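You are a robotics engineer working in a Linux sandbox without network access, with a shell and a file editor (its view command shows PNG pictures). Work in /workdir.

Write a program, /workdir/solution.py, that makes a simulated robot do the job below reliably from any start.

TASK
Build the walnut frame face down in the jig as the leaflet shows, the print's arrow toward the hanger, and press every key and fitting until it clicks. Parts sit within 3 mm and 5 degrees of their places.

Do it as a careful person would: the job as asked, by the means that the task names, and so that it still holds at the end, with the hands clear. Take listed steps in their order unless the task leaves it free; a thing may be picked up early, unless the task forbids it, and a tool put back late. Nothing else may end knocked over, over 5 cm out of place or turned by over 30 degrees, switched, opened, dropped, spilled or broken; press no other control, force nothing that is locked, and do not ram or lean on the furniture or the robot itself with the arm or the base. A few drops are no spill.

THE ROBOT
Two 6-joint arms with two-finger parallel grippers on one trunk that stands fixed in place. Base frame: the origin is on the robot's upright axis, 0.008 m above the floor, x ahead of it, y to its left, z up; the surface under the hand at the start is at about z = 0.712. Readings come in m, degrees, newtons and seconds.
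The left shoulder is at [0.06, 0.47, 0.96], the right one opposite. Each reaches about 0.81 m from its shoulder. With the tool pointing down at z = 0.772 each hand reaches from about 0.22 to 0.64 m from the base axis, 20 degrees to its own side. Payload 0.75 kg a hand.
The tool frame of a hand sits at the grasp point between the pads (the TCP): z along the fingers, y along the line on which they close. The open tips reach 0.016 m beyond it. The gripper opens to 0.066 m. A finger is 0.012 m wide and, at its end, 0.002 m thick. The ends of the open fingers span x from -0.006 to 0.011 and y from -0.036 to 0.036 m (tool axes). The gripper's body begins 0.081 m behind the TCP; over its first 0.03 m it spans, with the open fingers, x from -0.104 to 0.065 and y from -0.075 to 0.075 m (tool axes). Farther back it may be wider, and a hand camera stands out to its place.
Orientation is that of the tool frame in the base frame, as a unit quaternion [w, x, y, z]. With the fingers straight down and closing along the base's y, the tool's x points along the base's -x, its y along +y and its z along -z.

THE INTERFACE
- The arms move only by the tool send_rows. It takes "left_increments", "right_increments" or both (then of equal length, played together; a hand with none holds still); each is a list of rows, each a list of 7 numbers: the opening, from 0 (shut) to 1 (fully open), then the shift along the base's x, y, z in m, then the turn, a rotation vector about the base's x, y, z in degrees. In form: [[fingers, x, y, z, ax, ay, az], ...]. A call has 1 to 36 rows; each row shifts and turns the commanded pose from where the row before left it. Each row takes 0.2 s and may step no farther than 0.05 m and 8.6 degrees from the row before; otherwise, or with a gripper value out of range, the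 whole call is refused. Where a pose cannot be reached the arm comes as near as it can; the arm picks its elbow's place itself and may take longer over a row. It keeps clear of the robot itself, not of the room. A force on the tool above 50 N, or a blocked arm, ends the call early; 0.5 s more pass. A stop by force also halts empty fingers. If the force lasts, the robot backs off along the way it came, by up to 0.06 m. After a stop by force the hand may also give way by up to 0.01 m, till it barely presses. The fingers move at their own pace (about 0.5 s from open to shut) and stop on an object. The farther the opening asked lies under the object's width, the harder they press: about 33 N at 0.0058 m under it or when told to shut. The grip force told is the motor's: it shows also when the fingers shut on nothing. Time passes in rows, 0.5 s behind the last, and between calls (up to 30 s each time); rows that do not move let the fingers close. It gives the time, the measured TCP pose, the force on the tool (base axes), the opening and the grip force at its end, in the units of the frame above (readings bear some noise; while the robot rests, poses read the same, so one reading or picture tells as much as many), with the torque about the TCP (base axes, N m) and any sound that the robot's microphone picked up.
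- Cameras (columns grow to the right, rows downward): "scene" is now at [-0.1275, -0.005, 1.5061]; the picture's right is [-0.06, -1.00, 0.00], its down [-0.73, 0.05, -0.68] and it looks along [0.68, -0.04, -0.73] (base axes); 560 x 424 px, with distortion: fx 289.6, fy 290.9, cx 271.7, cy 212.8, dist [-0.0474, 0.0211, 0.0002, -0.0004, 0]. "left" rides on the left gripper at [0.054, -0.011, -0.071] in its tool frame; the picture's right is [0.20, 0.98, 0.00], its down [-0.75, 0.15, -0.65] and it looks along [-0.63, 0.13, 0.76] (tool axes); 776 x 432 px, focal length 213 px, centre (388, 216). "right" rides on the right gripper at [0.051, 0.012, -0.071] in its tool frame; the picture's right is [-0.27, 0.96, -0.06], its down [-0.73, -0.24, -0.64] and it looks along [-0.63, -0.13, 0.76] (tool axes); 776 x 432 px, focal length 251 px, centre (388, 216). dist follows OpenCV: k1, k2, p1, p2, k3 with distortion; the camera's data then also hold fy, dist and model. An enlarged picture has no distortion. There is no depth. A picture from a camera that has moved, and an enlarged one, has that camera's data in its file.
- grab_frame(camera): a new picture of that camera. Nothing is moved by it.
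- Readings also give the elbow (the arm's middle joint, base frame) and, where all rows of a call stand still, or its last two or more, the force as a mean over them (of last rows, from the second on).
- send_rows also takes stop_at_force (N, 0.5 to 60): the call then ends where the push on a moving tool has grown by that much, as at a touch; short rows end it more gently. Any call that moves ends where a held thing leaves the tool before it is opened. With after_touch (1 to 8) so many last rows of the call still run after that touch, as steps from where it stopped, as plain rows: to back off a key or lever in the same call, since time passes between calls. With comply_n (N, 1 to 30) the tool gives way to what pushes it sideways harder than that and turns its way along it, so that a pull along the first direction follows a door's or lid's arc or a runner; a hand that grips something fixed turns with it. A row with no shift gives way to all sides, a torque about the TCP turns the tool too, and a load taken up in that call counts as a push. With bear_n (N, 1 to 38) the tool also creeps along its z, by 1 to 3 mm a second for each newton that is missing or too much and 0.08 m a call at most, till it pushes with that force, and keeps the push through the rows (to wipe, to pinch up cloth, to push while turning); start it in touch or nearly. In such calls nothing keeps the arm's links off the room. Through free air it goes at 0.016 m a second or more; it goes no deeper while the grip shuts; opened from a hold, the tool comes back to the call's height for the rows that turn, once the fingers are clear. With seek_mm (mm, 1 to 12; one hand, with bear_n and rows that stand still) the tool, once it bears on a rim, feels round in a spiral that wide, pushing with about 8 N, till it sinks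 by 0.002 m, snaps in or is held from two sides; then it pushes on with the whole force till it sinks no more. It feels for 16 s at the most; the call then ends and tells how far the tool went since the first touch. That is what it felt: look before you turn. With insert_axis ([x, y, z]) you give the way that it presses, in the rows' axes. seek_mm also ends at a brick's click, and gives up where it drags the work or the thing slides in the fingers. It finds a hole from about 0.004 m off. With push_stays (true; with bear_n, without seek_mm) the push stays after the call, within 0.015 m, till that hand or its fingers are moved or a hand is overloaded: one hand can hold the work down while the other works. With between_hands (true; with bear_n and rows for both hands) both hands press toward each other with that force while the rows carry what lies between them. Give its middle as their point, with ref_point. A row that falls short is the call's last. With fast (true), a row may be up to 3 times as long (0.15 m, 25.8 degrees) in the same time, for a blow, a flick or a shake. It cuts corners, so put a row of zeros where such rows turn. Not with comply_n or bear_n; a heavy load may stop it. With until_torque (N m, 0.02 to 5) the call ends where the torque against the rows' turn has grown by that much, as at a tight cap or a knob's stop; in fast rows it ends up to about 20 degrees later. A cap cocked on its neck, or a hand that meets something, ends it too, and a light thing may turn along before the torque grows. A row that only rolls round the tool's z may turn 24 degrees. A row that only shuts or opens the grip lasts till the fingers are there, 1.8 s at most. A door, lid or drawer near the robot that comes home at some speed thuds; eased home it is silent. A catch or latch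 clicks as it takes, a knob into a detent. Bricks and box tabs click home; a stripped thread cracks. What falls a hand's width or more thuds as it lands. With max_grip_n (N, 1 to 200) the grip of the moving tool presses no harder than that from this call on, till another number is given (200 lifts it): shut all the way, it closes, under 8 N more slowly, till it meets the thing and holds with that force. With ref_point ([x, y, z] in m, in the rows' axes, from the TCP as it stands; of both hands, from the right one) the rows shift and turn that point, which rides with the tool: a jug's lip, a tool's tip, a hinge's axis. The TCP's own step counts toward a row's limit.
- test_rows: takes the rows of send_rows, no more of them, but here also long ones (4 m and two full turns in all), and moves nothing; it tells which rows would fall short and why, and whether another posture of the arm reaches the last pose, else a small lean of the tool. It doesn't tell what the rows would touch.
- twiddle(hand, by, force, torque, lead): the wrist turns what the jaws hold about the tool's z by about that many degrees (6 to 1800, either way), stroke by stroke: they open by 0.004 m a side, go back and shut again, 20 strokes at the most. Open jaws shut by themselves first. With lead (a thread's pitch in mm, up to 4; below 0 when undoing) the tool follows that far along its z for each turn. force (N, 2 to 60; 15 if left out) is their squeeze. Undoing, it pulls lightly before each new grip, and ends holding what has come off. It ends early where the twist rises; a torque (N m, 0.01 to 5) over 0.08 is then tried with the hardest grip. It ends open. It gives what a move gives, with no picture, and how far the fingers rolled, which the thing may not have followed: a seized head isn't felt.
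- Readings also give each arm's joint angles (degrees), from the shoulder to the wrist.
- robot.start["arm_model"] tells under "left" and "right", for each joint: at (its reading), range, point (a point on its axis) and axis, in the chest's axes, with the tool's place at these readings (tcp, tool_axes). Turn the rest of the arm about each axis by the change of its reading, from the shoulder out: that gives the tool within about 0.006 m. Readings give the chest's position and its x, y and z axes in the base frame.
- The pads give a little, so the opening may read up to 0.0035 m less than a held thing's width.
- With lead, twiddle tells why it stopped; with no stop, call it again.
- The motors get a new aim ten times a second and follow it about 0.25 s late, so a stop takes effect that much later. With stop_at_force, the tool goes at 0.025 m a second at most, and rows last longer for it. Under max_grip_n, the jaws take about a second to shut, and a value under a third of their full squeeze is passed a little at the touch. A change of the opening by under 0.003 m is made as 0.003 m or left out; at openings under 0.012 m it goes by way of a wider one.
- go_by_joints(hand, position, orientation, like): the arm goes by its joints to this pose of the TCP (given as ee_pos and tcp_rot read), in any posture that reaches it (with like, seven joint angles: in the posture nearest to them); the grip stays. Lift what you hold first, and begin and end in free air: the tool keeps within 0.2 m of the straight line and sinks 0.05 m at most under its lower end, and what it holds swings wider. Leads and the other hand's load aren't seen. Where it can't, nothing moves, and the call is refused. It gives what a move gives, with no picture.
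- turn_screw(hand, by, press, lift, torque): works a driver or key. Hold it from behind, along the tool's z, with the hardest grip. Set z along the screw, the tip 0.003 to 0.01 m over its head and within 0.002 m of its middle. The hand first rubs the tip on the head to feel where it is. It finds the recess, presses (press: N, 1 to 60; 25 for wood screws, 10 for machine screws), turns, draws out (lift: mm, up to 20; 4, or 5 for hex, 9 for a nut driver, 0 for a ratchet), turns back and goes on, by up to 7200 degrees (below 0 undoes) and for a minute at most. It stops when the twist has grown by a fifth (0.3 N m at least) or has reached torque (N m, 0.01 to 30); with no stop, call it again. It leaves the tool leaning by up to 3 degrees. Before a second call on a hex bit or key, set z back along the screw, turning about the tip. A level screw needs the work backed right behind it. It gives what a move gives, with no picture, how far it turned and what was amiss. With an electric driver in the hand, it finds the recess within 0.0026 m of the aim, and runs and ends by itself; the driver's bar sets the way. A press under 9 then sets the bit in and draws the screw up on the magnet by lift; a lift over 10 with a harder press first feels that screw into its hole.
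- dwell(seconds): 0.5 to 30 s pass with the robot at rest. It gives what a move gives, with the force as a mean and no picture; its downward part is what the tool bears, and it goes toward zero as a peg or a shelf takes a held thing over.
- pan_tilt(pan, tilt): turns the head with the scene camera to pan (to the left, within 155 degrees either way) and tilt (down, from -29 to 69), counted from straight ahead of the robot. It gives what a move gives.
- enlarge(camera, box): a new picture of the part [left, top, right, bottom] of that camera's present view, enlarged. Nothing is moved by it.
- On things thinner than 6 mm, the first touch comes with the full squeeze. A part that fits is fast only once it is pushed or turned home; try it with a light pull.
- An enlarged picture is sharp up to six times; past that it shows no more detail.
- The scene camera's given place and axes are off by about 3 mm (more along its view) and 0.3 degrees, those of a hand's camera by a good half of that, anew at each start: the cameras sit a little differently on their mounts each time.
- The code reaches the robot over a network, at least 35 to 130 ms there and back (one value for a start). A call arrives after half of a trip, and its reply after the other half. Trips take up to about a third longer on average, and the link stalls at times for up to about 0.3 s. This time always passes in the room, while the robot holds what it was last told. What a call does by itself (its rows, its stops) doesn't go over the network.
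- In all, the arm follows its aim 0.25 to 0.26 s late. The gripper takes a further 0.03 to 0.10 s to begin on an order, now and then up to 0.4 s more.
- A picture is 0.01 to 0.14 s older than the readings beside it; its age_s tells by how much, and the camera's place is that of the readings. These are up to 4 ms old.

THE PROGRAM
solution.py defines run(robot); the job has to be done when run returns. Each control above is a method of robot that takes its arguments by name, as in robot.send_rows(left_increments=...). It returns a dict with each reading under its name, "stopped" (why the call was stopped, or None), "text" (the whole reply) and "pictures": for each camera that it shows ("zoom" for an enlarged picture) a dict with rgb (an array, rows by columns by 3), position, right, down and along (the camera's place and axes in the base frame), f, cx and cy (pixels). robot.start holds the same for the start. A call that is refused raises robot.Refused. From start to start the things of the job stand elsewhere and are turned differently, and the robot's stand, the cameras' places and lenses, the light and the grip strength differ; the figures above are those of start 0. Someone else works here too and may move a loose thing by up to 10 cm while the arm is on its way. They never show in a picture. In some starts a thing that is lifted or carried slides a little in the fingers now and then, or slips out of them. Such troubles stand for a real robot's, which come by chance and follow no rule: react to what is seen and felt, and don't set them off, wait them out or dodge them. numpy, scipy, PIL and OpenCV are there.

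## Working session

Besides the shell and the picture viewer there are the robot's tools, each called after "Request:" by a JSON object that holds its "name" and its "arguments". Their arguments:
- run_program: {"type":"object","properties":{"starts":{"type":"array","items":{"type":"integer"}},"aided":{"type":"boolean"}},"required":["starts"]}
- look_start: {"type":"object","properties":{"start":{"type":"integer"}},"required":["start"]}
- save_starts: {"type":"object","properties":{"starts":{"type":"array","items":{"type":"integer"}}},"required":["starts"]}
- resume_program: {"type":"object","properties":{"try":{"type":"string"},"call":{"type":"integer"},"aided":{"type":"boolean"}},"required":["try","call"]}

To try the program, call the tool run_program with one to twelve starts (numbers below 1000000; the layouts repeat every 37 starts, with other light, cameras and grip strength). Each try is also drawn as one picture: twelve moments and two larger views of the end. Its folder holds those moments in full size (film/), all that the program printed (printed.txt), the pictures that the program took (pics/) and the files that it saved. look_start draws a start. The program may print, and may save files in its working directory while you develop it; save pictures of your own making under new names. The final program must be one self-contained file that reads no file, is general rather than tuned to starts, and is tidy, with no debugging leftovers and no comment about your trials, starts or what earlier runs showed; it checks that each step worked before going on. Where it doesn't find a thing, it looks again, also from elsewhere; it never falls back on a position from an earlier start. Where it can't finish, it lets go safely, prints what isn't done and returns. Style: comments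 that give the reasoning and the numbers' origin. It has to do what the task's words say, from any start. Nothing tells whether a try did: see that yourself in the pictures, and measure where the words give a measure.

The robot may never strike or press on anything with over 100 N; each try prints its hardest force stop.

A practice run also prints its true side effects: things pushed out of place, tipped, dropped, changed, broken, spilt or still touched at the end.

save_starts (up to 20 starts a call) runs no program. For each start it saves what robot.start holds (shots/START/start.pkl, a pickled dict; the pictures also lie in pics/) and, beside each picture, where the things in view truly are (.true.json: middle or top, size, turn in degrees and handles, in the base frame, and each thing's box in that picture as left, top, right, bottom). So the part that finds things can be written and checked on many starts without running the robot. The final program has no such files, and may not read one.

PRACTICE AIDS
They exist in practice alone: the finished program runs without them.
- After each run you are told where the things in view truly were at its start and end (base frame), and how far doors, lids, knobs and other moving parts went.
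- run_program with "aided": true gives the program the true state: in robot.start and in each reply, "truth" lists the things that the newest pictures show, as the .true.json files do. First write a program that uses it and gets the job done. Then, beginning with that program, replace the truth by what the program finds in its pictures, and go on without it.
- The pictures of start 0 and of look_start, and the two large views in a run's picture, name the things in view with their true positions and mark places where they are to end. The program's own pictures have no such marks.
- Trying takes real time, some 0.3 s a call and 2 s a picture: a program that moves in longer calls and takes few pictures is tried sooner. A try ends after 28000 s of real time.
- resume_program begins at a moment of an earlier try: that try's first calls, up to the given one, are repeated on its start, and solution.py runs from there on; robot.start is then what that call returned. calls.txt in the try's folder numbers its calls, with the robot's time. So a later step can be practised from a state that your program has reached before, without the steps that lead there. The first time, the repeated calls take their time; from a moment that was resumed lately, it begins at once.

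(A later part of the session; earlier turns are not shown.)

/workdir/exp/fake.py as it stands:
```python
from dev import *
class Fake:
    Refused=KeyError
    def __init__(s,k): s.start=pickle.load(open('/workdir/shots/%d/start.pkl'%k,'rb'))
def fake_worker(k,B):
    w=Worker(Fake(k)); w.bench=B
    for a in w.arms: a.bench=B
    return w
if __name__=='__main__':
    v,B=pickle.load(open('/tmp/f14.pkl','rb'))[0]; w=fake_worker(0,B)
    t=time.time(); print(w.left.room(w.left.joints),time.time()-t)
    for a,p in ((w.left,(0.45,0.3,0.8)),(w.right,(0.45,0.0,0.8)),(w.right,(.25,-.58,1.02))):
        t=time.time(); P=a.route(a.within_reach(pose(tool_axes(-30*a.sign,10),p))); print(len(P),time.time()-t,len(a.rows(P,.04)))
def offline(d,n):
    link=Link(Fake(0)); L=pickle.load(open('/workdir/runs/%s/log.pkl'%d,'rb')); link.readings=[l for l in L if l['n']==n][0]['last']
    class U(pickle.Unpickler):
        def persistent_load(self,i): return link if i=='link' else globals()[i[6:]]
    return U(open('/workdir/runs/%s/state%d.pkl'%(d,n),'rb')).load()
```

View /workdir/v/m.png

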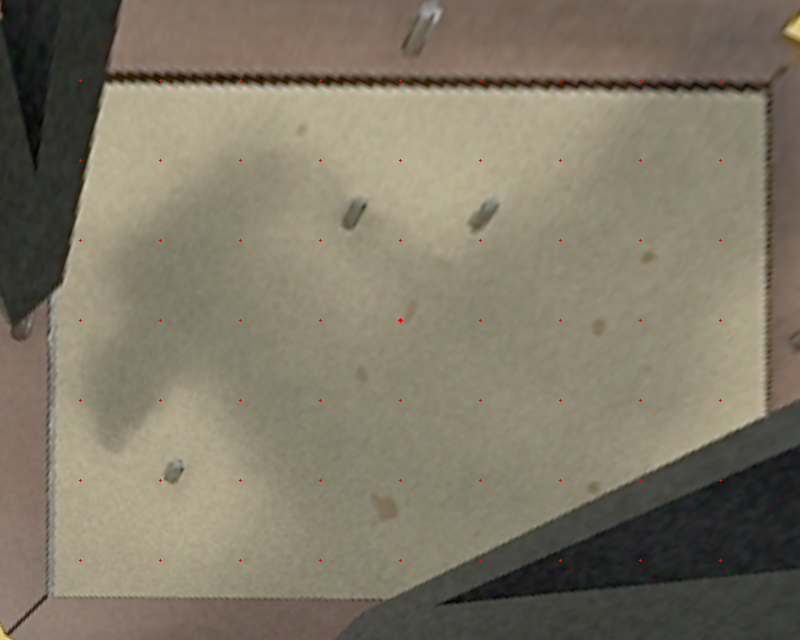

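```bash
cd /workdir && wc -l src/*.py exp/hook.py exp/sim.py && cat b.sh o.sh rep && ls
```

```text
   161 src/10_geometry.py
   152 src/20_shapes.py
   277 src/30_vision.py
    62 src/40_kinematics.py
   304 src/50_arm.py
   212 src/60_bench.py
   108 src/70_calibration.py
   128 src/75_grasps.py
   413 src/80_job.py
    71 exp/hook.py
    45 exp/sim.py
  1933 total
#!/bin/bash
cd /workdir; cat src/*.py exp/hook.py exp/$1.py > solution.py; python3 -c "import ast;ast.parse(open('solution.py').read())"; python3 -m pyflakes solution.py 2>/dev/null | grep undefined
#!/bin/bash
sed -E 's/ +/ /g; s/\[ /[/g; s/ \]/]/g; s/([0-9])\. /\1 /g; s/([0-9])\.\]/\1]/g; s/File "solution.py", //g' /workdir/runs/$1/out.txt
#!/usr/bin/env python3
"""stdin: '@@@ file' / old / '===' / new ...  'A...B' in old (own line '...') spans from A to B. old '$' appends."""
import sys,re,glob
for block in re.split(r'^@@@ ',sys.stdin.read(),flags=re.M)[1:]:
    name,rest=block.split('\n',1); f=name if '/' in name else glob.glob('/workdir/src/%s*'%name)[0]
    old,new=re.split(r'^===\n',rest,maxsplit=1,flags=re.M); s=open(f).read()
    if old=='$\n': open(f,'w').write(s.rstrip('\n')+'\n'+new); continue
    if new: old,new=old[:-1],new[:-1]
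    parts=old.split('\n...\n')
    if s.count(parts[0])!=1: print('FAILED',s.count(parts[0]),name,repr(parts[0][:70])); open('/tmp/failed_%s.txt'%abs(hash(old)),'w').write(block); continue
    i=s.index(parts[0]); j=i+len(parts[0])
    if len(parts)>1:
        if parts[1].strip()=='$': j=len(s); new+='\n'
        elif parts[1] not in s[j:]: print('FAILED end',name,repr(parts[1][:70])); open('/tmp/failed_%s.txt'%abs(hash(old)),'w').write(block); continue
        else: j=s.index(parts[1],j)+len(parts[1])
    open(f,'w').write(s[:i]+new+s[j:])
b.sh
exp
mont.py
o.sh
pics
rep
runs
shots
solution.py
src
start0
v
```

```bash
cd /workdir && cat src/10_geometry.py src/20_shapes.py
```

```text
import copy
import functools
import itertools
import math

import cv2
import numpy as np
from scipy.optimize import least_squares
from scipy.spatial import ConvexHull

MM = 0.001
DEG = math.pi / 180
EX, EY, EZ = np.eye(3)


# ---------------------------------------------------------------------------------------------
# Geometry. A pose is a 4 x 4 matrix; lengths are in metres and angles in radians.
# ---------------------------------------------------------------------------------------------

def norm(v):
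    return np.linalg.norm(v, axis=-1)


def unit(v):
    v = np.asarray(v, float)
    return v / np.maximum(norm(v), 1e-12)[..., None]


def wrap(angle, period=2 * math.pi):
    return (angle + period / 2) % period - period / 2


def rot(vector):
    return cv2.Rodrigues(np.array(vector, float))[0]


def rotvec(R):
    sine = np.array([R[2, 1] - R[1, 2], R[0, 2] - R[2, 0], R[1, 0] - R[0, 1]]) / 2
    if np.trace(R[:3, :3]) > 2.9999:        # OpenCV rounds such small turns down to none
        return sine
    return cv2.Rodrigues(np.array(R[:3, :3], float))[0].ravel()


def pose(R=np.eye(3), p=(0, 0, 0)):
    T = np.eye(4)
    T[:3, :3], T[:3, 3] = R, p
    return T


def shift(p):
    return pose(p=p)


def turn(vector):
    return pose(rot(vector))


def inv(T):
    return pose(T[:3, :3].T, -T[:3, :3].T @ T[:3, 3])


def apply(T, points):
    return np.asarray(points, float) @ T[:3, :3].T + T[:3, 3]


def nudged(T, twist):
    """T shifted by twist[:3] and turned about its own origin by twist[3:], in the outer axes."""
    return pose(rot(twist[3:]) @ T[:3, :3], T[:3, 3] + twist[:3])


def difference(A, B):
    """The twist that takes pose B to pose A."""
    return np.r_[A[:3, 3] - B[:3, 3], rotvec(A[:3, :3] @ B[:3, :3].T)]


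def flat(x, y, z, yaw):
    return pose(rot(EZ * yaw), (x, y, z))


def yaw_of(T):
    return math.atan2(T[1, 0] - T[0, 1], T[0, 0] + T[1, 1])


def tilt_of(T):
    return math.acos(np.clip(T[2, 2], -1, 1))


def orthonormal(R):
    U, _, V = np.linalg.svd(R)
    return U @ V


class Solid:
    """A convex piece of one material: the hull of some points."""

    def __init__(self, points, material):
        self.points = points = np.asarray(points, float)
        self.material = MATERIALS.index(material)
        hull = ConvexHull(points)
        normals = hull.equations[:, :3]
        face = np.argmax(normals @ normals.T > 0.99999, axis=1)
        planes = hull.equations[np.unique(face)]
        self.normals, self.offsets = planes[:, :3], planes[:, 3]
        edges = {tuple(sorted(np.delete(hull.simplices[i], k)))
                 for i in range(len(face)) for k, j in enumerate(hull.neighbors[i])
                 if face[i] != face[j]}
        self.edges = points[np.array(sorted(edges))]
        self.low, self.high = points.min(0), points.max(0)
        self.centre = (self.low + self.high) / 2
        self.radius = norm(points - self.centre).max()

    def distance(self, points):
        """Signed distance to the nearest face plane: a lower bound that is negative inside."""
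        return (points @ self.normals.T + self.offsets).max(-1)


class Shape:
    """Convex pieces, with points (and directions) sampled along their edges."""

    def __init__(self, solids, spacing, grain=4 * MM):
        self.solids = solids
        points, directions = [], []
        for a, b in np.concatenate([s.edges for s in solids]):
            n = max(1, int(norm(b - a) / spacing + 0.37))
            points.append(a + np.outer((np.arange(n) + 0.5) / n, b - a))
            directions.append(np.tile(unit(b - a), (n, 1)))
        self.points, self.directions = np.concatenate(points), np.concatenate(directions)
        self.corners = np.concatenate([s.points for s in solids])
        self.low, self.high = self.corners.min(0), self.corners.max(0)
        self.centre = (self.low + self.high) / 2
        self.radius = norm(self.corners - self.centre).max()
        both = np.r_[self.corners, self.points]
        self.probes = both[np.unique(np.round(both / grain), axis=0, return_index=True)[1]]


class Body:
    """A shape at a pose: in the base frame, or in the tool frame of the hand that has it."""

    def __init__(self, kind, shape, T, hand=None):
        self.kind, self.shape, self.T, self.hand = kind, shape, T, hand

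    @property
    def middle(self):
        return apply(self.T, self.shape.centre)

    def distance(self, points, limit=0.03):
        local = apply(inv(self.T), points)
        out = np.full(len(local), limit)
        near = np.flatnonzero(((local > self.shape.low - limit) & (local < self.shape.high + limit)).all(1))
        if len(near):
            out[near] = np.minimum(limit, np.min([s.distance(local[near]) for s in self.shape.solids], 0))
        return out

    def gap(self, other, limit=0.03):
        """The room between two bodies, up to limit."""
        if norm(self.middle - other.middle) > self.shape.radius + other.shape.radius + limit:
            return limit
        return min(a.distance(apply(b.T, b.shape.probes), limit).min() for a, b in ((self, other), (other, self)))

    def at(self, T):
        return Body(self.kind, self.shape, T)

# ---------------------------------------------------------------------------------------------
# The kit. Sizes are in mm for a 228 x 178 mm frame, taken from enlarged pictures of the parts.
# The whole kit is larger or smaller by one common scale, which is measured at run time.
# ---------------------------------------------------------------------------------------------

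# Typical colours. Only the direction of the colour step across an edge is relied on.
COLOURS = {"table": (88, 116, 105), "ply": (185, 155, 110), "steel": (175, 170, 165),
           "walnut": (160, 118, 108), "brass": (170, 138, 35), "black": (36, 36, 38),
           "white": (205, 205, 200), "card": (200, 195, 175), "board": (118, 100, 68),
           "glass": (120, 150, 140), "finger": (22, 22, 22), "unknown": (100, 100, 100)}
MATERIALS = list(COLOURS)

DIM = dict(plate_x=120, plate_y=145, plate_z=17.6, stop_x=90.2, stop_y=115.2, stop_w=12.7, stop_l=40, stop_z=12,
           long=228, short=178, width=30, top=24, ledge=11.8, height=24, notch_at=16.8, notch_a=2.9, notch_b=5.1,
           notch_d=7.9, stud_at=17, stud_r=2.2, stud_z=8, key_l=6.8, key_a=2.5, key_b=4.4, key_z=14,
           button_r=12, button_z=12, buffer_r=8, buffer_t=5.3, buffer_m=11, buffer_z=14,
           boss_at=16, boss_r=6, boss_z=11, bar_lo=9, bar_hi=10.8, bar_w=5.9, tooth=2.5,
           sheet_x=64, sheet_y=89, sheet_z=3, pane_z=2.5, window_x=43, window_y=68, hanger_x=30, buffer_x=-30, buffer_y=38,
           rack_x=78, rack_y=75, rack_z=8, rail_in=2, rail_out=10, rail_z=26, slot=40,
           tip_a=-1.1, tip_b=8.8, tip_z=16, tip_t=1.7, root_a=-24.6, root_b=21.7, root_t=31.6, root_in=6.4, tip_in=0)


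def box(x, y, z):
    return np.array(list(itertools.product(x, y, z)), float)


def prism(outline, z0, z1):
    return np.array([(x, y, z) for z in (z0, z1) for x, y in outline], float)


def lathe(profile, x=0.0, y=0.0, sides=28):
    a = np.arange(sides) * 2 * math.pi / sides
    return np.array([(x + r * c, y + r * s, z) for r, z in profile for c, s in zip(np.cos(a), np.sin(a))])


def stud(x, y, z, height):
    D = DIM
    return lathe([(D["stud_r"], z), (D["stud_r"], z + height - 2.5), (1.2, z + height)], x, y, 16), "steel"


def jig_pieces():
    """Origin in the middle of the plate's top; the long sides run along y."""
    D = DIM
    pieces = [(box((-D["plate_x"], D["plate_x"]), (-D["plate_y"], D["plate_y"]), (-D["plate_z"], 0)), "ply")]
    x, y, w, l, z = D["stop_x"], D["stop_y"], D["stop_w"], D["stop_l"], D["stop_z"]
    for sign in itertools.product((1, -1), (1, -1), (1,)):
        for heights, material in (((0, z - 0.1), "ply"), ((z - 0.1, z), "steel")):    # their sides mirror the plate
            pieces.append((box((x - l, x + w), (y, y + w), heights) * sign, material))
            pieces.append((box((x, x + w), (y - l, y), heights) * sign, material))
    return pieces


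def moulding_pieces(length):
    """Origin in the middle of the outer bottom edge; x along it, y toward the frame's middle."""
    D = DIM
    h, w, t = length / 2, D["width"], D["top"]
    pieces = [(prism([(-h, 0), (h, 0), (h - w, w), (w - h, w)], 0, D["ledge"]), "walnut")]

    def mitre(along, deep):
        return h - (along + deep) / 2 ** 0.5, (along - deep) / 2 ** 0.5

    c, a, b, d = D["notch_at"], D["notch_a"], D["notch_b"], D["notch_d"]
    p, q = mitre(c - b, d), mitre(c + b, d)
    outlines = [[(h, 0), mitre(c - a, 0), p, (p[0], 0)], [mitre(c + a, 0), (h - t, t), (q[0] - 6, t), q]]
    outlines += [[(-x, y) for x, y in o] for o in outlines]
    half = [(p[0], 0), p, q, (q[0] - 6, t)]
    outlines.append(half + [(-x, y) for x, y in half])
    pieces += [(prism(o, D["ledge"], D["height"]), "walnut") for o in outlines]
    return pieces + [stud(0, D["stud_at"], D["height"], D["stud_z"])]


def key_pieces():
    D = DIM
    l, a, b = D["key_l"], D["key_a"], D["key_b"]
    return [(prism([(0, -a), (s * l, -b), (s * l, b), (0, a)], 0, D["key_z"]), "brass") for s in (1, -1)]


def hanger_pieces():
    """Two bosses on the x axis and a bar between them, with its teeth toward -y."""
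    D = DIM
    w = D["bar_w"]
    pieces = [(lathe([(D["boss_r"], 0), (D["boss_r"], D["boss_z"])], s * D["boss_at"]), "brass") for s in (1, -1)]
    pieces.append((box((-D["boss_at"], D["boss_at"]), (D["tooth"] - w, w), (D["bar_lo"], D["bar_hi"])), "brass"))
    pieces.append((box((-D["boss_at"], D["boss_at"]), (-w, D["tooth"] - w), (D["bar_lo"], D["bar_hi"])), "unknown"))
    return pieces


def sheet_pieces(kind):
    """Origin in the middle of the face that will lie down; x toward the edge that will be the top."""
    D = DIM
    x, y, z = D["sheet_x"], D["sheet_y"], (0, D["pane_z" if kind == "pane" else "sheet_z"])
    if kind == "mount":
        a, b = D["window_x"], D["window_y"]
        return [(box(xs, ys, z) * (s, s, 1), "card") for xs, ys in (((a, x), (-y, y)), ((-a, a), (b, y))) for s in (1, -1)]
    pieces = [(box((-x, x), (-y, y), z), {"pane": "glass", "print": "white", "backing": "board"}[kind])]
    if kind == "backing":
        spots = (D["hanger_x"], D["boss_at"]), (D["buffer_x"], D["buffer_y"])
        pieces += [stud(a, s * b, z[1], 6) for a, b in spots for s in (1, -1)]
    return pieces


def rack_pieces():
    """A base with a pair of rails for each of four slots. Origin in the middle of its bottom."""
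    D = DIM
    y = (-D["rack_y"], D["rack_y"])
    rails = [box(k * D["slot"] + s * np.array([D["rail_in"], D["rail_out"]]), y, (D["rack_z"], D["rail_z"]))
             for k in (-1.5, -0.5, 0.5, 1.5) for s in (1, -1)]
    return [(p, "ply") for p in [box((-D["rack_x"], D["rack_x"]), y, (0, D["rack_z"]))] + rails]


@functools.lru_cache(maxsize=None)
def make_shape(kind, scale):
    D = DIM
    pieces, spacing = {
        "jig": lambda: (jig_pieces(), 4),
        "long": lambda: (moulding_pieces(D["long"]), 2.5),
        "short": lambda: (moulding_pieces(D["short"]), 2.5),
        "key": lambda: (key_pieces(), 1),
        "button": lambda: ([(lathe([(D["button_r"] - 0.7, 0), (D["button_r"], 0.7), (D["button_r"], D["button_z"] - 0.7), (D["button_r"] - 0.7, D["button_z"])]), "black")], 2),
        "buffer": lambda: ([(lathe([(D["buffer_r"], 0), (D["buffer_r"], D["buffer_m"]), (D["buffer_t"], D["buffer_z"])]), "white")], 1.5),
        "hanger": lambda: (hanger_pieces(), 1.5),
        "rack": lambda: (rack_pieces(), 5),
    }.get(kind, lambda: (sheet_pieces(kind), 3))()
    return Shape([Solid(p * scale * MM, m) for p, m in pieces], spacing * scale * MM)


@functools.lru_cache(maxsize=None)
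def finger_shape(opening):
    """Both fingers in the tool frame: an exact tip, and a generous hull that only hides things."""
    D = DIM
    solids = []
    for side in (1, -1):
        def section(z, grow=0.0):
            k = (D["tip_z"] - z) / 66
            return box((D["tip_a"] + k * (D["root_a"] - D["tip_a"]) - grow, D["tip_b"] + k * (D["root_b"] - D["tip_b"]) + grow),
                       (D["tip_in"] + k * D["root_in"], D["tip_t"] + k * (D["root_t"] - D["tip_t"]) + grow), (z,))
        for points, material in ((np.r_[section(D["tip_z"]), section(-15)], "finger"),
                                 (np.r_[section(-15), section(-48, 4), section(-80, -4)], "unknown")):
            solids.append(Solid((points * MM + EY * opening / 2) * (1, side, 1), material))
    return Shape(solids, 1.2 * MM)



@functools.lru_cache(maxsize=None)
def hand_shape(opening):
    """The whole hand in the tool frame: the fingers; and rail, camera, bracket and wrist, each 5 mm oversize."""
    blocks = [box((-25, 25), (-80, 80), (-115, -76)),
              np.r_[box((42, 70), (-26, 26), (-92, -61)), box((15,), (-20, 20), (-112, -80))],
              np.r_[box((-109,), (-27, 27), (-125, -87)), box((-20,), (-27, 27), (-150, -104))],
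              box((-31, 31), (-36, 36), (-215, -110))]
    return Shape(finger_shape(opening).solids + [Solid(b * MM, "unknown") for b in blocks], 5 * MM, 2 * MM)
```

```bash
cd /workdir && cat src/30_vision.py src/40_kinematics.py
```

```text
# ---------------------------------------------------------------------------------------------
# Vision. The models' visible edges are drawn into a picture, and poses are moved until these
# edges lie on the picture's own.
# ---------------------------------------------------------------------------------------------

TABLE, FINGER, UNKNOWN, GLASS = (MATERIALS.index(m) for m in ("table", "finger", "unknown", "glass"))
# Log brightness (played down, since shadows change it), red - green and yellow - blue.
OPPONENT = np.array([[0.12, 0.12, 0.12], [1, -1, 0], [0.5, 0.5, -1]], np.float32)


def opponent(rgb):
    return np.log(np.asarray(rgb, np.float32) + 10) @ OPPONENT.T


LOOKS = opponent([COLOURS[m] for m in MATERIALS])


class View:
    """A picture without distortion. T is the pose of what carries the camera, mount its pose on that."""

    def __init__(self, picture, T=None, mount=np.eye(4), hand=None):
        self.rgb = picture["rgb"].astype(np.float32)
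        self.size = np.array(self.rgb.shape[1::-1])
        self.f, self.centre = picture["f"], np.array([picture["cx"], picture["cy"]]) - 0.5
        self.T = camera_pose(picture) if T is None else T
        self.mount, self.hand = mount, hand

    @property
    def camera(self):
        return self.T @ self.mount

    def outer(self, body):
        """Camera from the frame in which the body's pose is given."""
        return inv(self.mount if body.hand is not None and body.hand == self.hand else self.camera)

    def pixels(self, X):
        return self.centre + self.f * X[..., :2] / np.maximum(X[..., 2:], 1e-4)

    def project(self, points):
        return self.pixels(apply(inv(self.camera), points))

    def rays(self, uv):
        xy = (np.asarray(uv, float) - self.centre) / self.f
        return np.concatenate([xy, np.ones_like(xy[..., :1])], -1)

    def on_plane(self, uv, z):
        C = self.camera
        d = self.rays(uv) @ C[:3, :3].T
        return C[:3, 3] + d * (z - C[2, 3]) / np.minimum(d[..., 2:], -1e-3)

    def inside(self, uv, margin=0):
        return ((uv >= margin) & (uv <= self.size - 1 - margin)).all(-1)

    def sample(self, uv):
        return cv2.remap(self.rgb, uv.astype(np.float32), None, cv2.INTER_LINEAR, borderMode=cv2.BORDER_REPLICATE)

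    def cast(self, bodies, uv):
        """Depth, material and normal of what each pixel would show; the table where nothing is hit."""
        rays = self.rays(uv)
        n = len(rays)
        depth, material, normal = np.full(n, 9.0), np.full(n, TABLE), np.zeros((n, 3))
        length2 = (rays ** 2).sum(1)
        for body in bodies:
            T = self.outer(body) @ body.T
            c = apply(T, body.shape.centre)
            near = np.flatnonzero(c @ c - (rays @ c) ** 2 / length2 < body.shape.radius ** 2)
            if not len(near):
                continue
            eye, local = inv(T)[:3, 3], rays[near] @ T[:3, :3]
            for solid in body.shape.solids:
                c = solid.centre - eye
                some = np.flatnonzero(c @ c - (local @ c) ** 2 / length2[near] < solid.radius ** 2)
                if not len(some):
                    continue
                slope = local[some] @ solid.normals.T + 1e-15
                t = -(solid.normals @ eye + solid.offsets) / slope
                entries = np.where(slope < 0, t, -9)
                face, entry = entries.argmax(1), entries.max(1)
                index = near[some]
                hit = (entry <= np.where(slope > 0, t, 9).min(1)) & (entry > 0) & (entry < depth[index])
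                index = index[hit]
                depth[index], material[index] = entry[hit], solid.material
                normal[index] = solid.normals[face[hit]] @ T[:3, :3].T
        return depth, material, normal


class Edges:
    """The edge points of one body that should show in a view, among the other bodies."""

    def __init__(self, view, body, bodies, spacing=3.0):
        self.view, self.body = view, body
        T = view.outer(body) @ body.T
        X = apply(T, body.shape.points)
        uv = view.pixels(X)
        index = np.flatnonzero((X[:, 2] > 0.02) & view.inside(uv, 4))
        X, uv = X[index], uv[index]
        step = view.pixels(X + 1e-4 * body.shape.directions[index] @ T[:3, :3].T) - uv
        normal = unit(step)[:, ::-1] * (1, -1)
        solid = [b for b in bodies if b is body or b.kind != "pane"]      # the pane hides nothing
        keep = np.flatnonzero(view.cast(solid, uv)[0] > X[:, 2] - 0.4 * MM)
        index, X, uv, normal = index[keep], X[keep], uv[keep], normal[keep]
        # What lies just beside each point, and a little farther out, tells what kind of edge it is.
        beside = uv + np.array([-3, -0.2, 0.2, 3])[:, None, None] * normal
        depth, material, facing = view.cast(solid, beside.reshape(-1, 2))
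        depth, material, facing = depth.reshape(4, -1), material.reshape(4, -1), facing.reshape(4, -1, 3)
        alike = (facing[:-1] * facing[1:]).sum(-1)
        border = material[1] != material[2]
        crease = (alike[1] < 0.85) & (alike[0] > 0.9) & (alike[2] > 0.9)
        blind = (material == UNKNOWN) | ((material == FINGER) & (body.kind != "fingers"))
        keep = np.flatnonzero((border | (crease & (body.kind not in ("fingers", "pane")))) & ~blind.any(0))
        cell = np.floor(uv[keep] / spacing) @ (1, 4096)
        keep = keep[np.unique(cell, return_index=True)[1]]
        self.index, self.X, self.uv, self.normal = index[keep], X[keep], uv[keep], normal[keep]
        self.border = border[keep]
        self.step = LOOKS[material[2, keep]] - LOOKS[material[1, keep]]
        self.step[(material[1:3, keep] == GLASS).any(0)] *= 0.55     # it only tints what lies behind it

    def __len__(self):
        return len(self.index)

    def measure(self, reach, count=4):
        """Along each normal, find the likeliest few edges: their offsets (pixels) and merits (0 to 1)."""
        r = int(reach) + 4
        along = self.normal[:, ::-1] * (1, -1)
        grid = self.uv[:, None] + np.arange(-r, r + 1)[:, None] * self.normal[:, None]
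        profile = np.mean([self.view.sample(grid + k * along[:, None]) for k in (-2, -1, 0, 1, 2)], 0)
        change = profile[:, 2:] - profile[:, :-2]
        grey = change.mean(-1, keepdims=True)
        slope = np.sqrt(grey[..., 0] ** 2 + 2 * ((change - grey) ** 2).sum(-1))
        before, peak, after = slope[:, 1:-3], slope[:, 2:-2], slope[:, 3:-1]
        # A contrast of a fifth counts as half a sure edge; grain gives about a twentieth.
        contrast = peak / (profile[:, 3:-3].mean(-1) + 25)
        merit = contrast ** 2 / (contrast ** 2 + 0.12 ** 2) * ((peak >= before) & (peak > after))
        looks = opponent(profile)
        seen = (looks[:, 6:] + looks[:, 5:-1] - looks[:, 1:-5] - looks[:, :-6]) / 2
        size = (self.step ** 2).sum(1)[:, None]
        agrees = (seen * self.step[:, None]).sum(-1) / np.maximum(size, 1e-6)
        merit *= np.where(size > 0.02, np.clip(0.15 + agrees / 0.45, 0.03, 1), 0.7)
        best = np.argsort(-merit, 1)[:, :count]
        before, peak, after, self.merit = (np.take_along_axis(a, best, 1) for a in (before, peak, after, merit))
        self.offset = best - (r - 3) + np.clip((after - before) / np.maximum(4 * peak - 2 * before - 2 * after, 1e-6), -.5, .5)

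    def support(self, within=1.2):
        """For each point, how surely the picture has an edge there."""
        return (self.merit * (np.abs(self.offset) < within + 0.25 * MM * self.view.f / self.X[:, 2:])).max(1)

    def gradient(self):
        """Pixels along the normal for each metre that a point moves, in camera axes."""
        X, n = self.X, self.normal
        return self.view.f / X[:, 2:] * np.c_[n, -(n * X[:, :2]).sum(1) / X[:, 2]]

    def jacobian(self, outer, T):
        """Pixels along the normal for a twist of pose T, which is given in the frame `outer`."""
        g = self.gradient() @ outer[:3, :3]
        return np.c_[g, np.cross(apply(inv(outer), self.X) - T[:3, 3], g)]


def spread(xy=0.0, z=0.0, tilt=0.0, yaw=0.0):
    """Standard deviations of a pose, given in mm and degrees, as columns of twists."""
    return np.diag([xy * MM, xy * MM, z * MM, tilt * DEG, tilt * DEG, yaw * DEG])


def fit(views, bodies, used, free, reaches=(12, 4)):
    """Move the free things until the used bodies' edges match the views.

    free lists (things, spread): bodies or views that move together, and how far they may be off.
    Returns, for each used body, the share of its edge points found in the pictures and their number.
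    """
    start = [[thing.T.copy() for thing in things] for things, _ in free]
    cuts = np.cumsum([0] + [s.shape[1] for _, s in free])
    z = np.zeros(cuts[-1])
    found = {body: [np.zeros(0)] for body in used}
    for reach in reaches:
        sets = [e for e in (Edges(v, b, bodies) for v in views for b in used) if len(e)]
        if not sets:
            break
        blocks = []
        for e in sets:
            e.measure(reach)
            J = np.zeros((len(e), len(z)))
            for k, (things, basis) in enumerate(free):
                rides = e.body.hand is not None and e.body.hand == e.view.hand
                sign = (e.body in things) - (e.view in things and not rides)
                if sign:
                    J[:, cuts[k]:cuts[k + 1]] = sign * e.jacobian(e.view.outer(e.body), things[0].T) @ basis
            blocks.append(J)
        J = np.concatenate(blocks)
        offset, merit = np.concatenate([e.offset for e in sets]), np.concatenate([e.merit for e in sets])
        # An edge is good to a third of a pixel and the model to 0.15 mm. Neighbouring points share
        # these errors, so that a body counts for about 25 independent points at most.
        noise = np.concatenate([np.hypot(0.35, 0.15 * MM * e.view.f / e.X[:, 2]) for e in sets])
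        share = np.concatenate([np.full(len(e), 1 / (3 + len(e) / 25)) for e in sets])
        z0 = z.copy()
        for width in np.geomspace(reach * 0.7, 0.7, 14):
            sigma = np.hypot(width, noise)[:, None]
            w = merit * np.exp(-0.5 * ((offset - (J @ (z - z0))[:, None]) / sigma) ** 2)
            total = w.sum(1)
            aim = (w * offset).sum(1) / (total + 1e-12) + J @ z0
            w = total / (total + 0.25) * share / (noise ** 2 + (0.2 * width) ** 2)
            z = np.linalg.solve((J.T * w) @ J + np.eye(len(z)), (J.T * w) @ aim)
        fit.information = (J.T * w) @ J + np.eye(len(z))
        for k, (things, basis) in enumerate(free):
            move = nudged(start[k][0], basis @ z[cuts[k]:cuts[k + 1]]) @ inv(start[k][0])
            for thing, T in zip(things, start[k]):
                thing.T = move @ T
        found = {body: [np.zeros(0)] for body in used}
        for e, block in zip(sets, blocks):
            e.offset = e.offset - (block @ (z - z0))[:, None]
            found[e.body].append(e.support() > 0.3)
    found = {body: np.concatenate(f) for body, f in found.items()}
    return {body: (f.sum() / max(len(f), 1), len(f)) for body, f in found.items()}


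def slide(view, sets, reach, coarse=2):
    """The pixel shift, up to reach, at which these edge points match best, and that match (0 to 1)."""
    if getattr(view, "coarse", None) != coarse:
        small = cv2.resize(view.rgb, None, fx=1 / coarse, fy=1 / coarse, interpolation=cv2.INTER_AREA)
        looks = cv2.GaussianBlur(opponent(small), (0, 0), 1.0)
        view.coarse = coarse
        view.slopes = np.dstack([cv2.Sobel(looks, -1, 1, 0), cv2.Sobel(looks, -1, 0, 1)]) * (3.2 / 8)
    uv, normal, step = (np.concatenate([getattr(e, a) for e in sets]) for a in ("uv", "normal", "step"))
    size = (step ** 2).sum(1)
    some = np.flatnonzero(size > 0.02)
    if len(some) < 8:
        return np.zeros(2), 0.0
    some = some[::len(some) // 120 + 1]
    r = int(reach / coarse) + 1
    padded = np.pad(view.slopes, ((r, r + 1), (r, r + 1), (0, 0)))
    score = np.zeros((2 * r + 1, 2 * r + 1), np.float32)
    for i in some:
        u, v = np.round((uv[i] + 0.5) / coarse - 0.5).astype(int)
        weights = (np.outer(normal[i], step[i]).ravel() / size[i]).astype(np.float32)
        score += np.clip(padded[v:v + 2 * r + 1, u:u + 2 * r + 1] @ weights, -0.2, 0.5)
    v, u = np.unravel_index(score.argmax(), score.shape)
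    return (np.array([u, v]) - r) * float(coarse), float(score.max()) / len(some) / 0.5


def aim_camera(view, bodies, used, reach, rolls=(0,), scales=(1,)):
    """A coarse search for the camera's own error: all shifts, at some rolls and distances."""
    T0, best = view.T, (-1, view.T)
    eye, focus = view.camera[:3, 3], np.mean([b.middle for b in used], 0)
    for roll, scale in itertools.product(rolls, scales):
        view.T = shift(focus + (eye - focus) * scale) @ turn(unit(focus - eye) * roll * DEG) @ shift(-eye) @ T0
        sets = [Edges(view, b, bodies, 6) for b in used]
        move, score = slide(view, sets, reach)
        if score > best[0] and sum(map(len, sets)):
            mean = np.concatenate([e.uv for e in sets]).mean(0)
            a, b = unit(view.rays([mean + move, mean]))
            best = score, view.camera @ turn(np.cross(a, b)) @ inv(view.mount)
    view.T = best[1]
    return best[0]


def camera_pose(picture):
    return pose(orthonormal(np.c_[picture["right"], picture["down"], picture["along"]]), picture["position"])


def read_pose(reply, side):
    w, *v = reply[side + "_tcp_rot"]
    return pose(rot(2 * math.atan2(norm(v), w) * unit(v)), reply[side + "_ee_pos"])



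def stitched(pictures):
    """One view from enlarged tiles that were taken from one place."""
    f = pictures[0]["f"]
    corners = np.array([(np.array(c) - (p["cx"], p["cy"])) * f / p["f"]
                        for p in pictures for c in ((0, 0), p["rgb"].shape[1::-1])])
    origin, size = corners.min(0), tuple(np.ptp(corners, axis=0).astype(int).tolist())
    rgb = np.zeros((size[1], size[0], 3), np.uint8)
    for p in pictures:
        k = f / p["f"]
        M = np.c_[k * np.eye(2), k * (0.5 - np.array([p["cx"], p["cy"]])) - origin - 0.5]
        covered = cv2.warpAffine(np.ones(p["rgb"].shape[:2], np.uint8), M, size, flags=cv2.INTER_NEAREST) > 0
        rgb[covered] = cv2.warpAffine(p["rgb"], M, size, flags=cv2.INTER_CUBIC, borderMode=cv2.BORDER_REPLICATE)[covered]
    return View(dict(pictures[0], rgb=rgb, cx=-origin[0], cy=-origin[1]))


# ---------------------------------------------------------------------------------------------
# Kinematics of one arm, from robot.start["arm_model"].
# ---------------------------------------------------------------------------------------------

JOINTS = [0, 1, 3, 4, 5, 6]     # the third of the seven joints that are listed never moves


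def cross(a, b):
    return a[..., [1, 2, 0]] * b[..., [2, 0, 1]] - a[..., [2, 0, 1]] * b[..., [1, 2, 0]]


class Chain:
    def __init__(self, start, side):
        model = start["arm_model"][side]
        chest = pose(np.array(start["chest axes"]).T, start["chest position"])
        self.at = np.radians(model["at"])[JOINTS]
        self.low, self.high = np.radians(model["range"])[JOINTS].T
        self.points = apply(chest, np.array(model["point"])[JOINTS])
        self.axes = unit(np.array(model["axis"])[JOINTS] @ chest[:3, :3].T)
        self.home = chest @ pose(orthonormal(np.array(model["tool_axes"]).T), model["tcp"])

    def bent(self, errors):
        """The chain with its joints' zeros, its foot, its two long links and its tool a little off."""
        other = copy.copy(self)
        stretch = np.zeros((6, 3))
        stretch[2:] += errors[12] * unit(self.points[2] - self.points[1])
        stretch[3:] += errors[13] * unit(self.points[4] - self.points[2])
        foot = nudged(shift(self.points[1]), errors[6:12]) @ shift(-self.points[1])
        other.at = self.at - errors[:6]
        other.points, other.axes = apply(foot, self.points + stretch), self.axes @ foot[:3, :3].T
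        other.home = foot @ shift(stretch[5]) @ self.home @ nudged(np.eye(4), errors[14:20])
        return other

    def links(self, q):
        """The tool's pose, a point on each joint's axis, and these axes."""
        R, t = np.eye(3), np.zeros(3)
        points, axes = np.empty((6, 3)), np.empty((6, 3))
        for i, (point, axis) in enumerate(zip(self.points, self.axes)):
            points[i], axes[i] = R @ point + t, R @ axis
            R = R @ cv2.Rodrigues(axis * (q[i] - self.at[i]))[0]
            t = points[i] - R @ point
        return pose(R, t) @ self.home, points, axes

    def tool(self, q):
        return self.links(q)[0]

    def jacobian(self, q):
        T, points, axes = self.links(q)
        return T, np.r_[cross(axes, T[:3, 3] - points).T, axes.T]

    def solve(self, T, q):
        """The joint angles near q that give the pose T, or None."""
        for _ in range(30):
            now, J = self.jacobian(q)
            error = difference(T, now)
            if np.abs(error).max() < 2e-6:
                return q
            step = np.linalg.solve(J.T @ J + 1e-6 * np.eye(6), J.T @ error)
            q = q + step * min(1, 0.5 / np.abs(step).max())
        return None
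```

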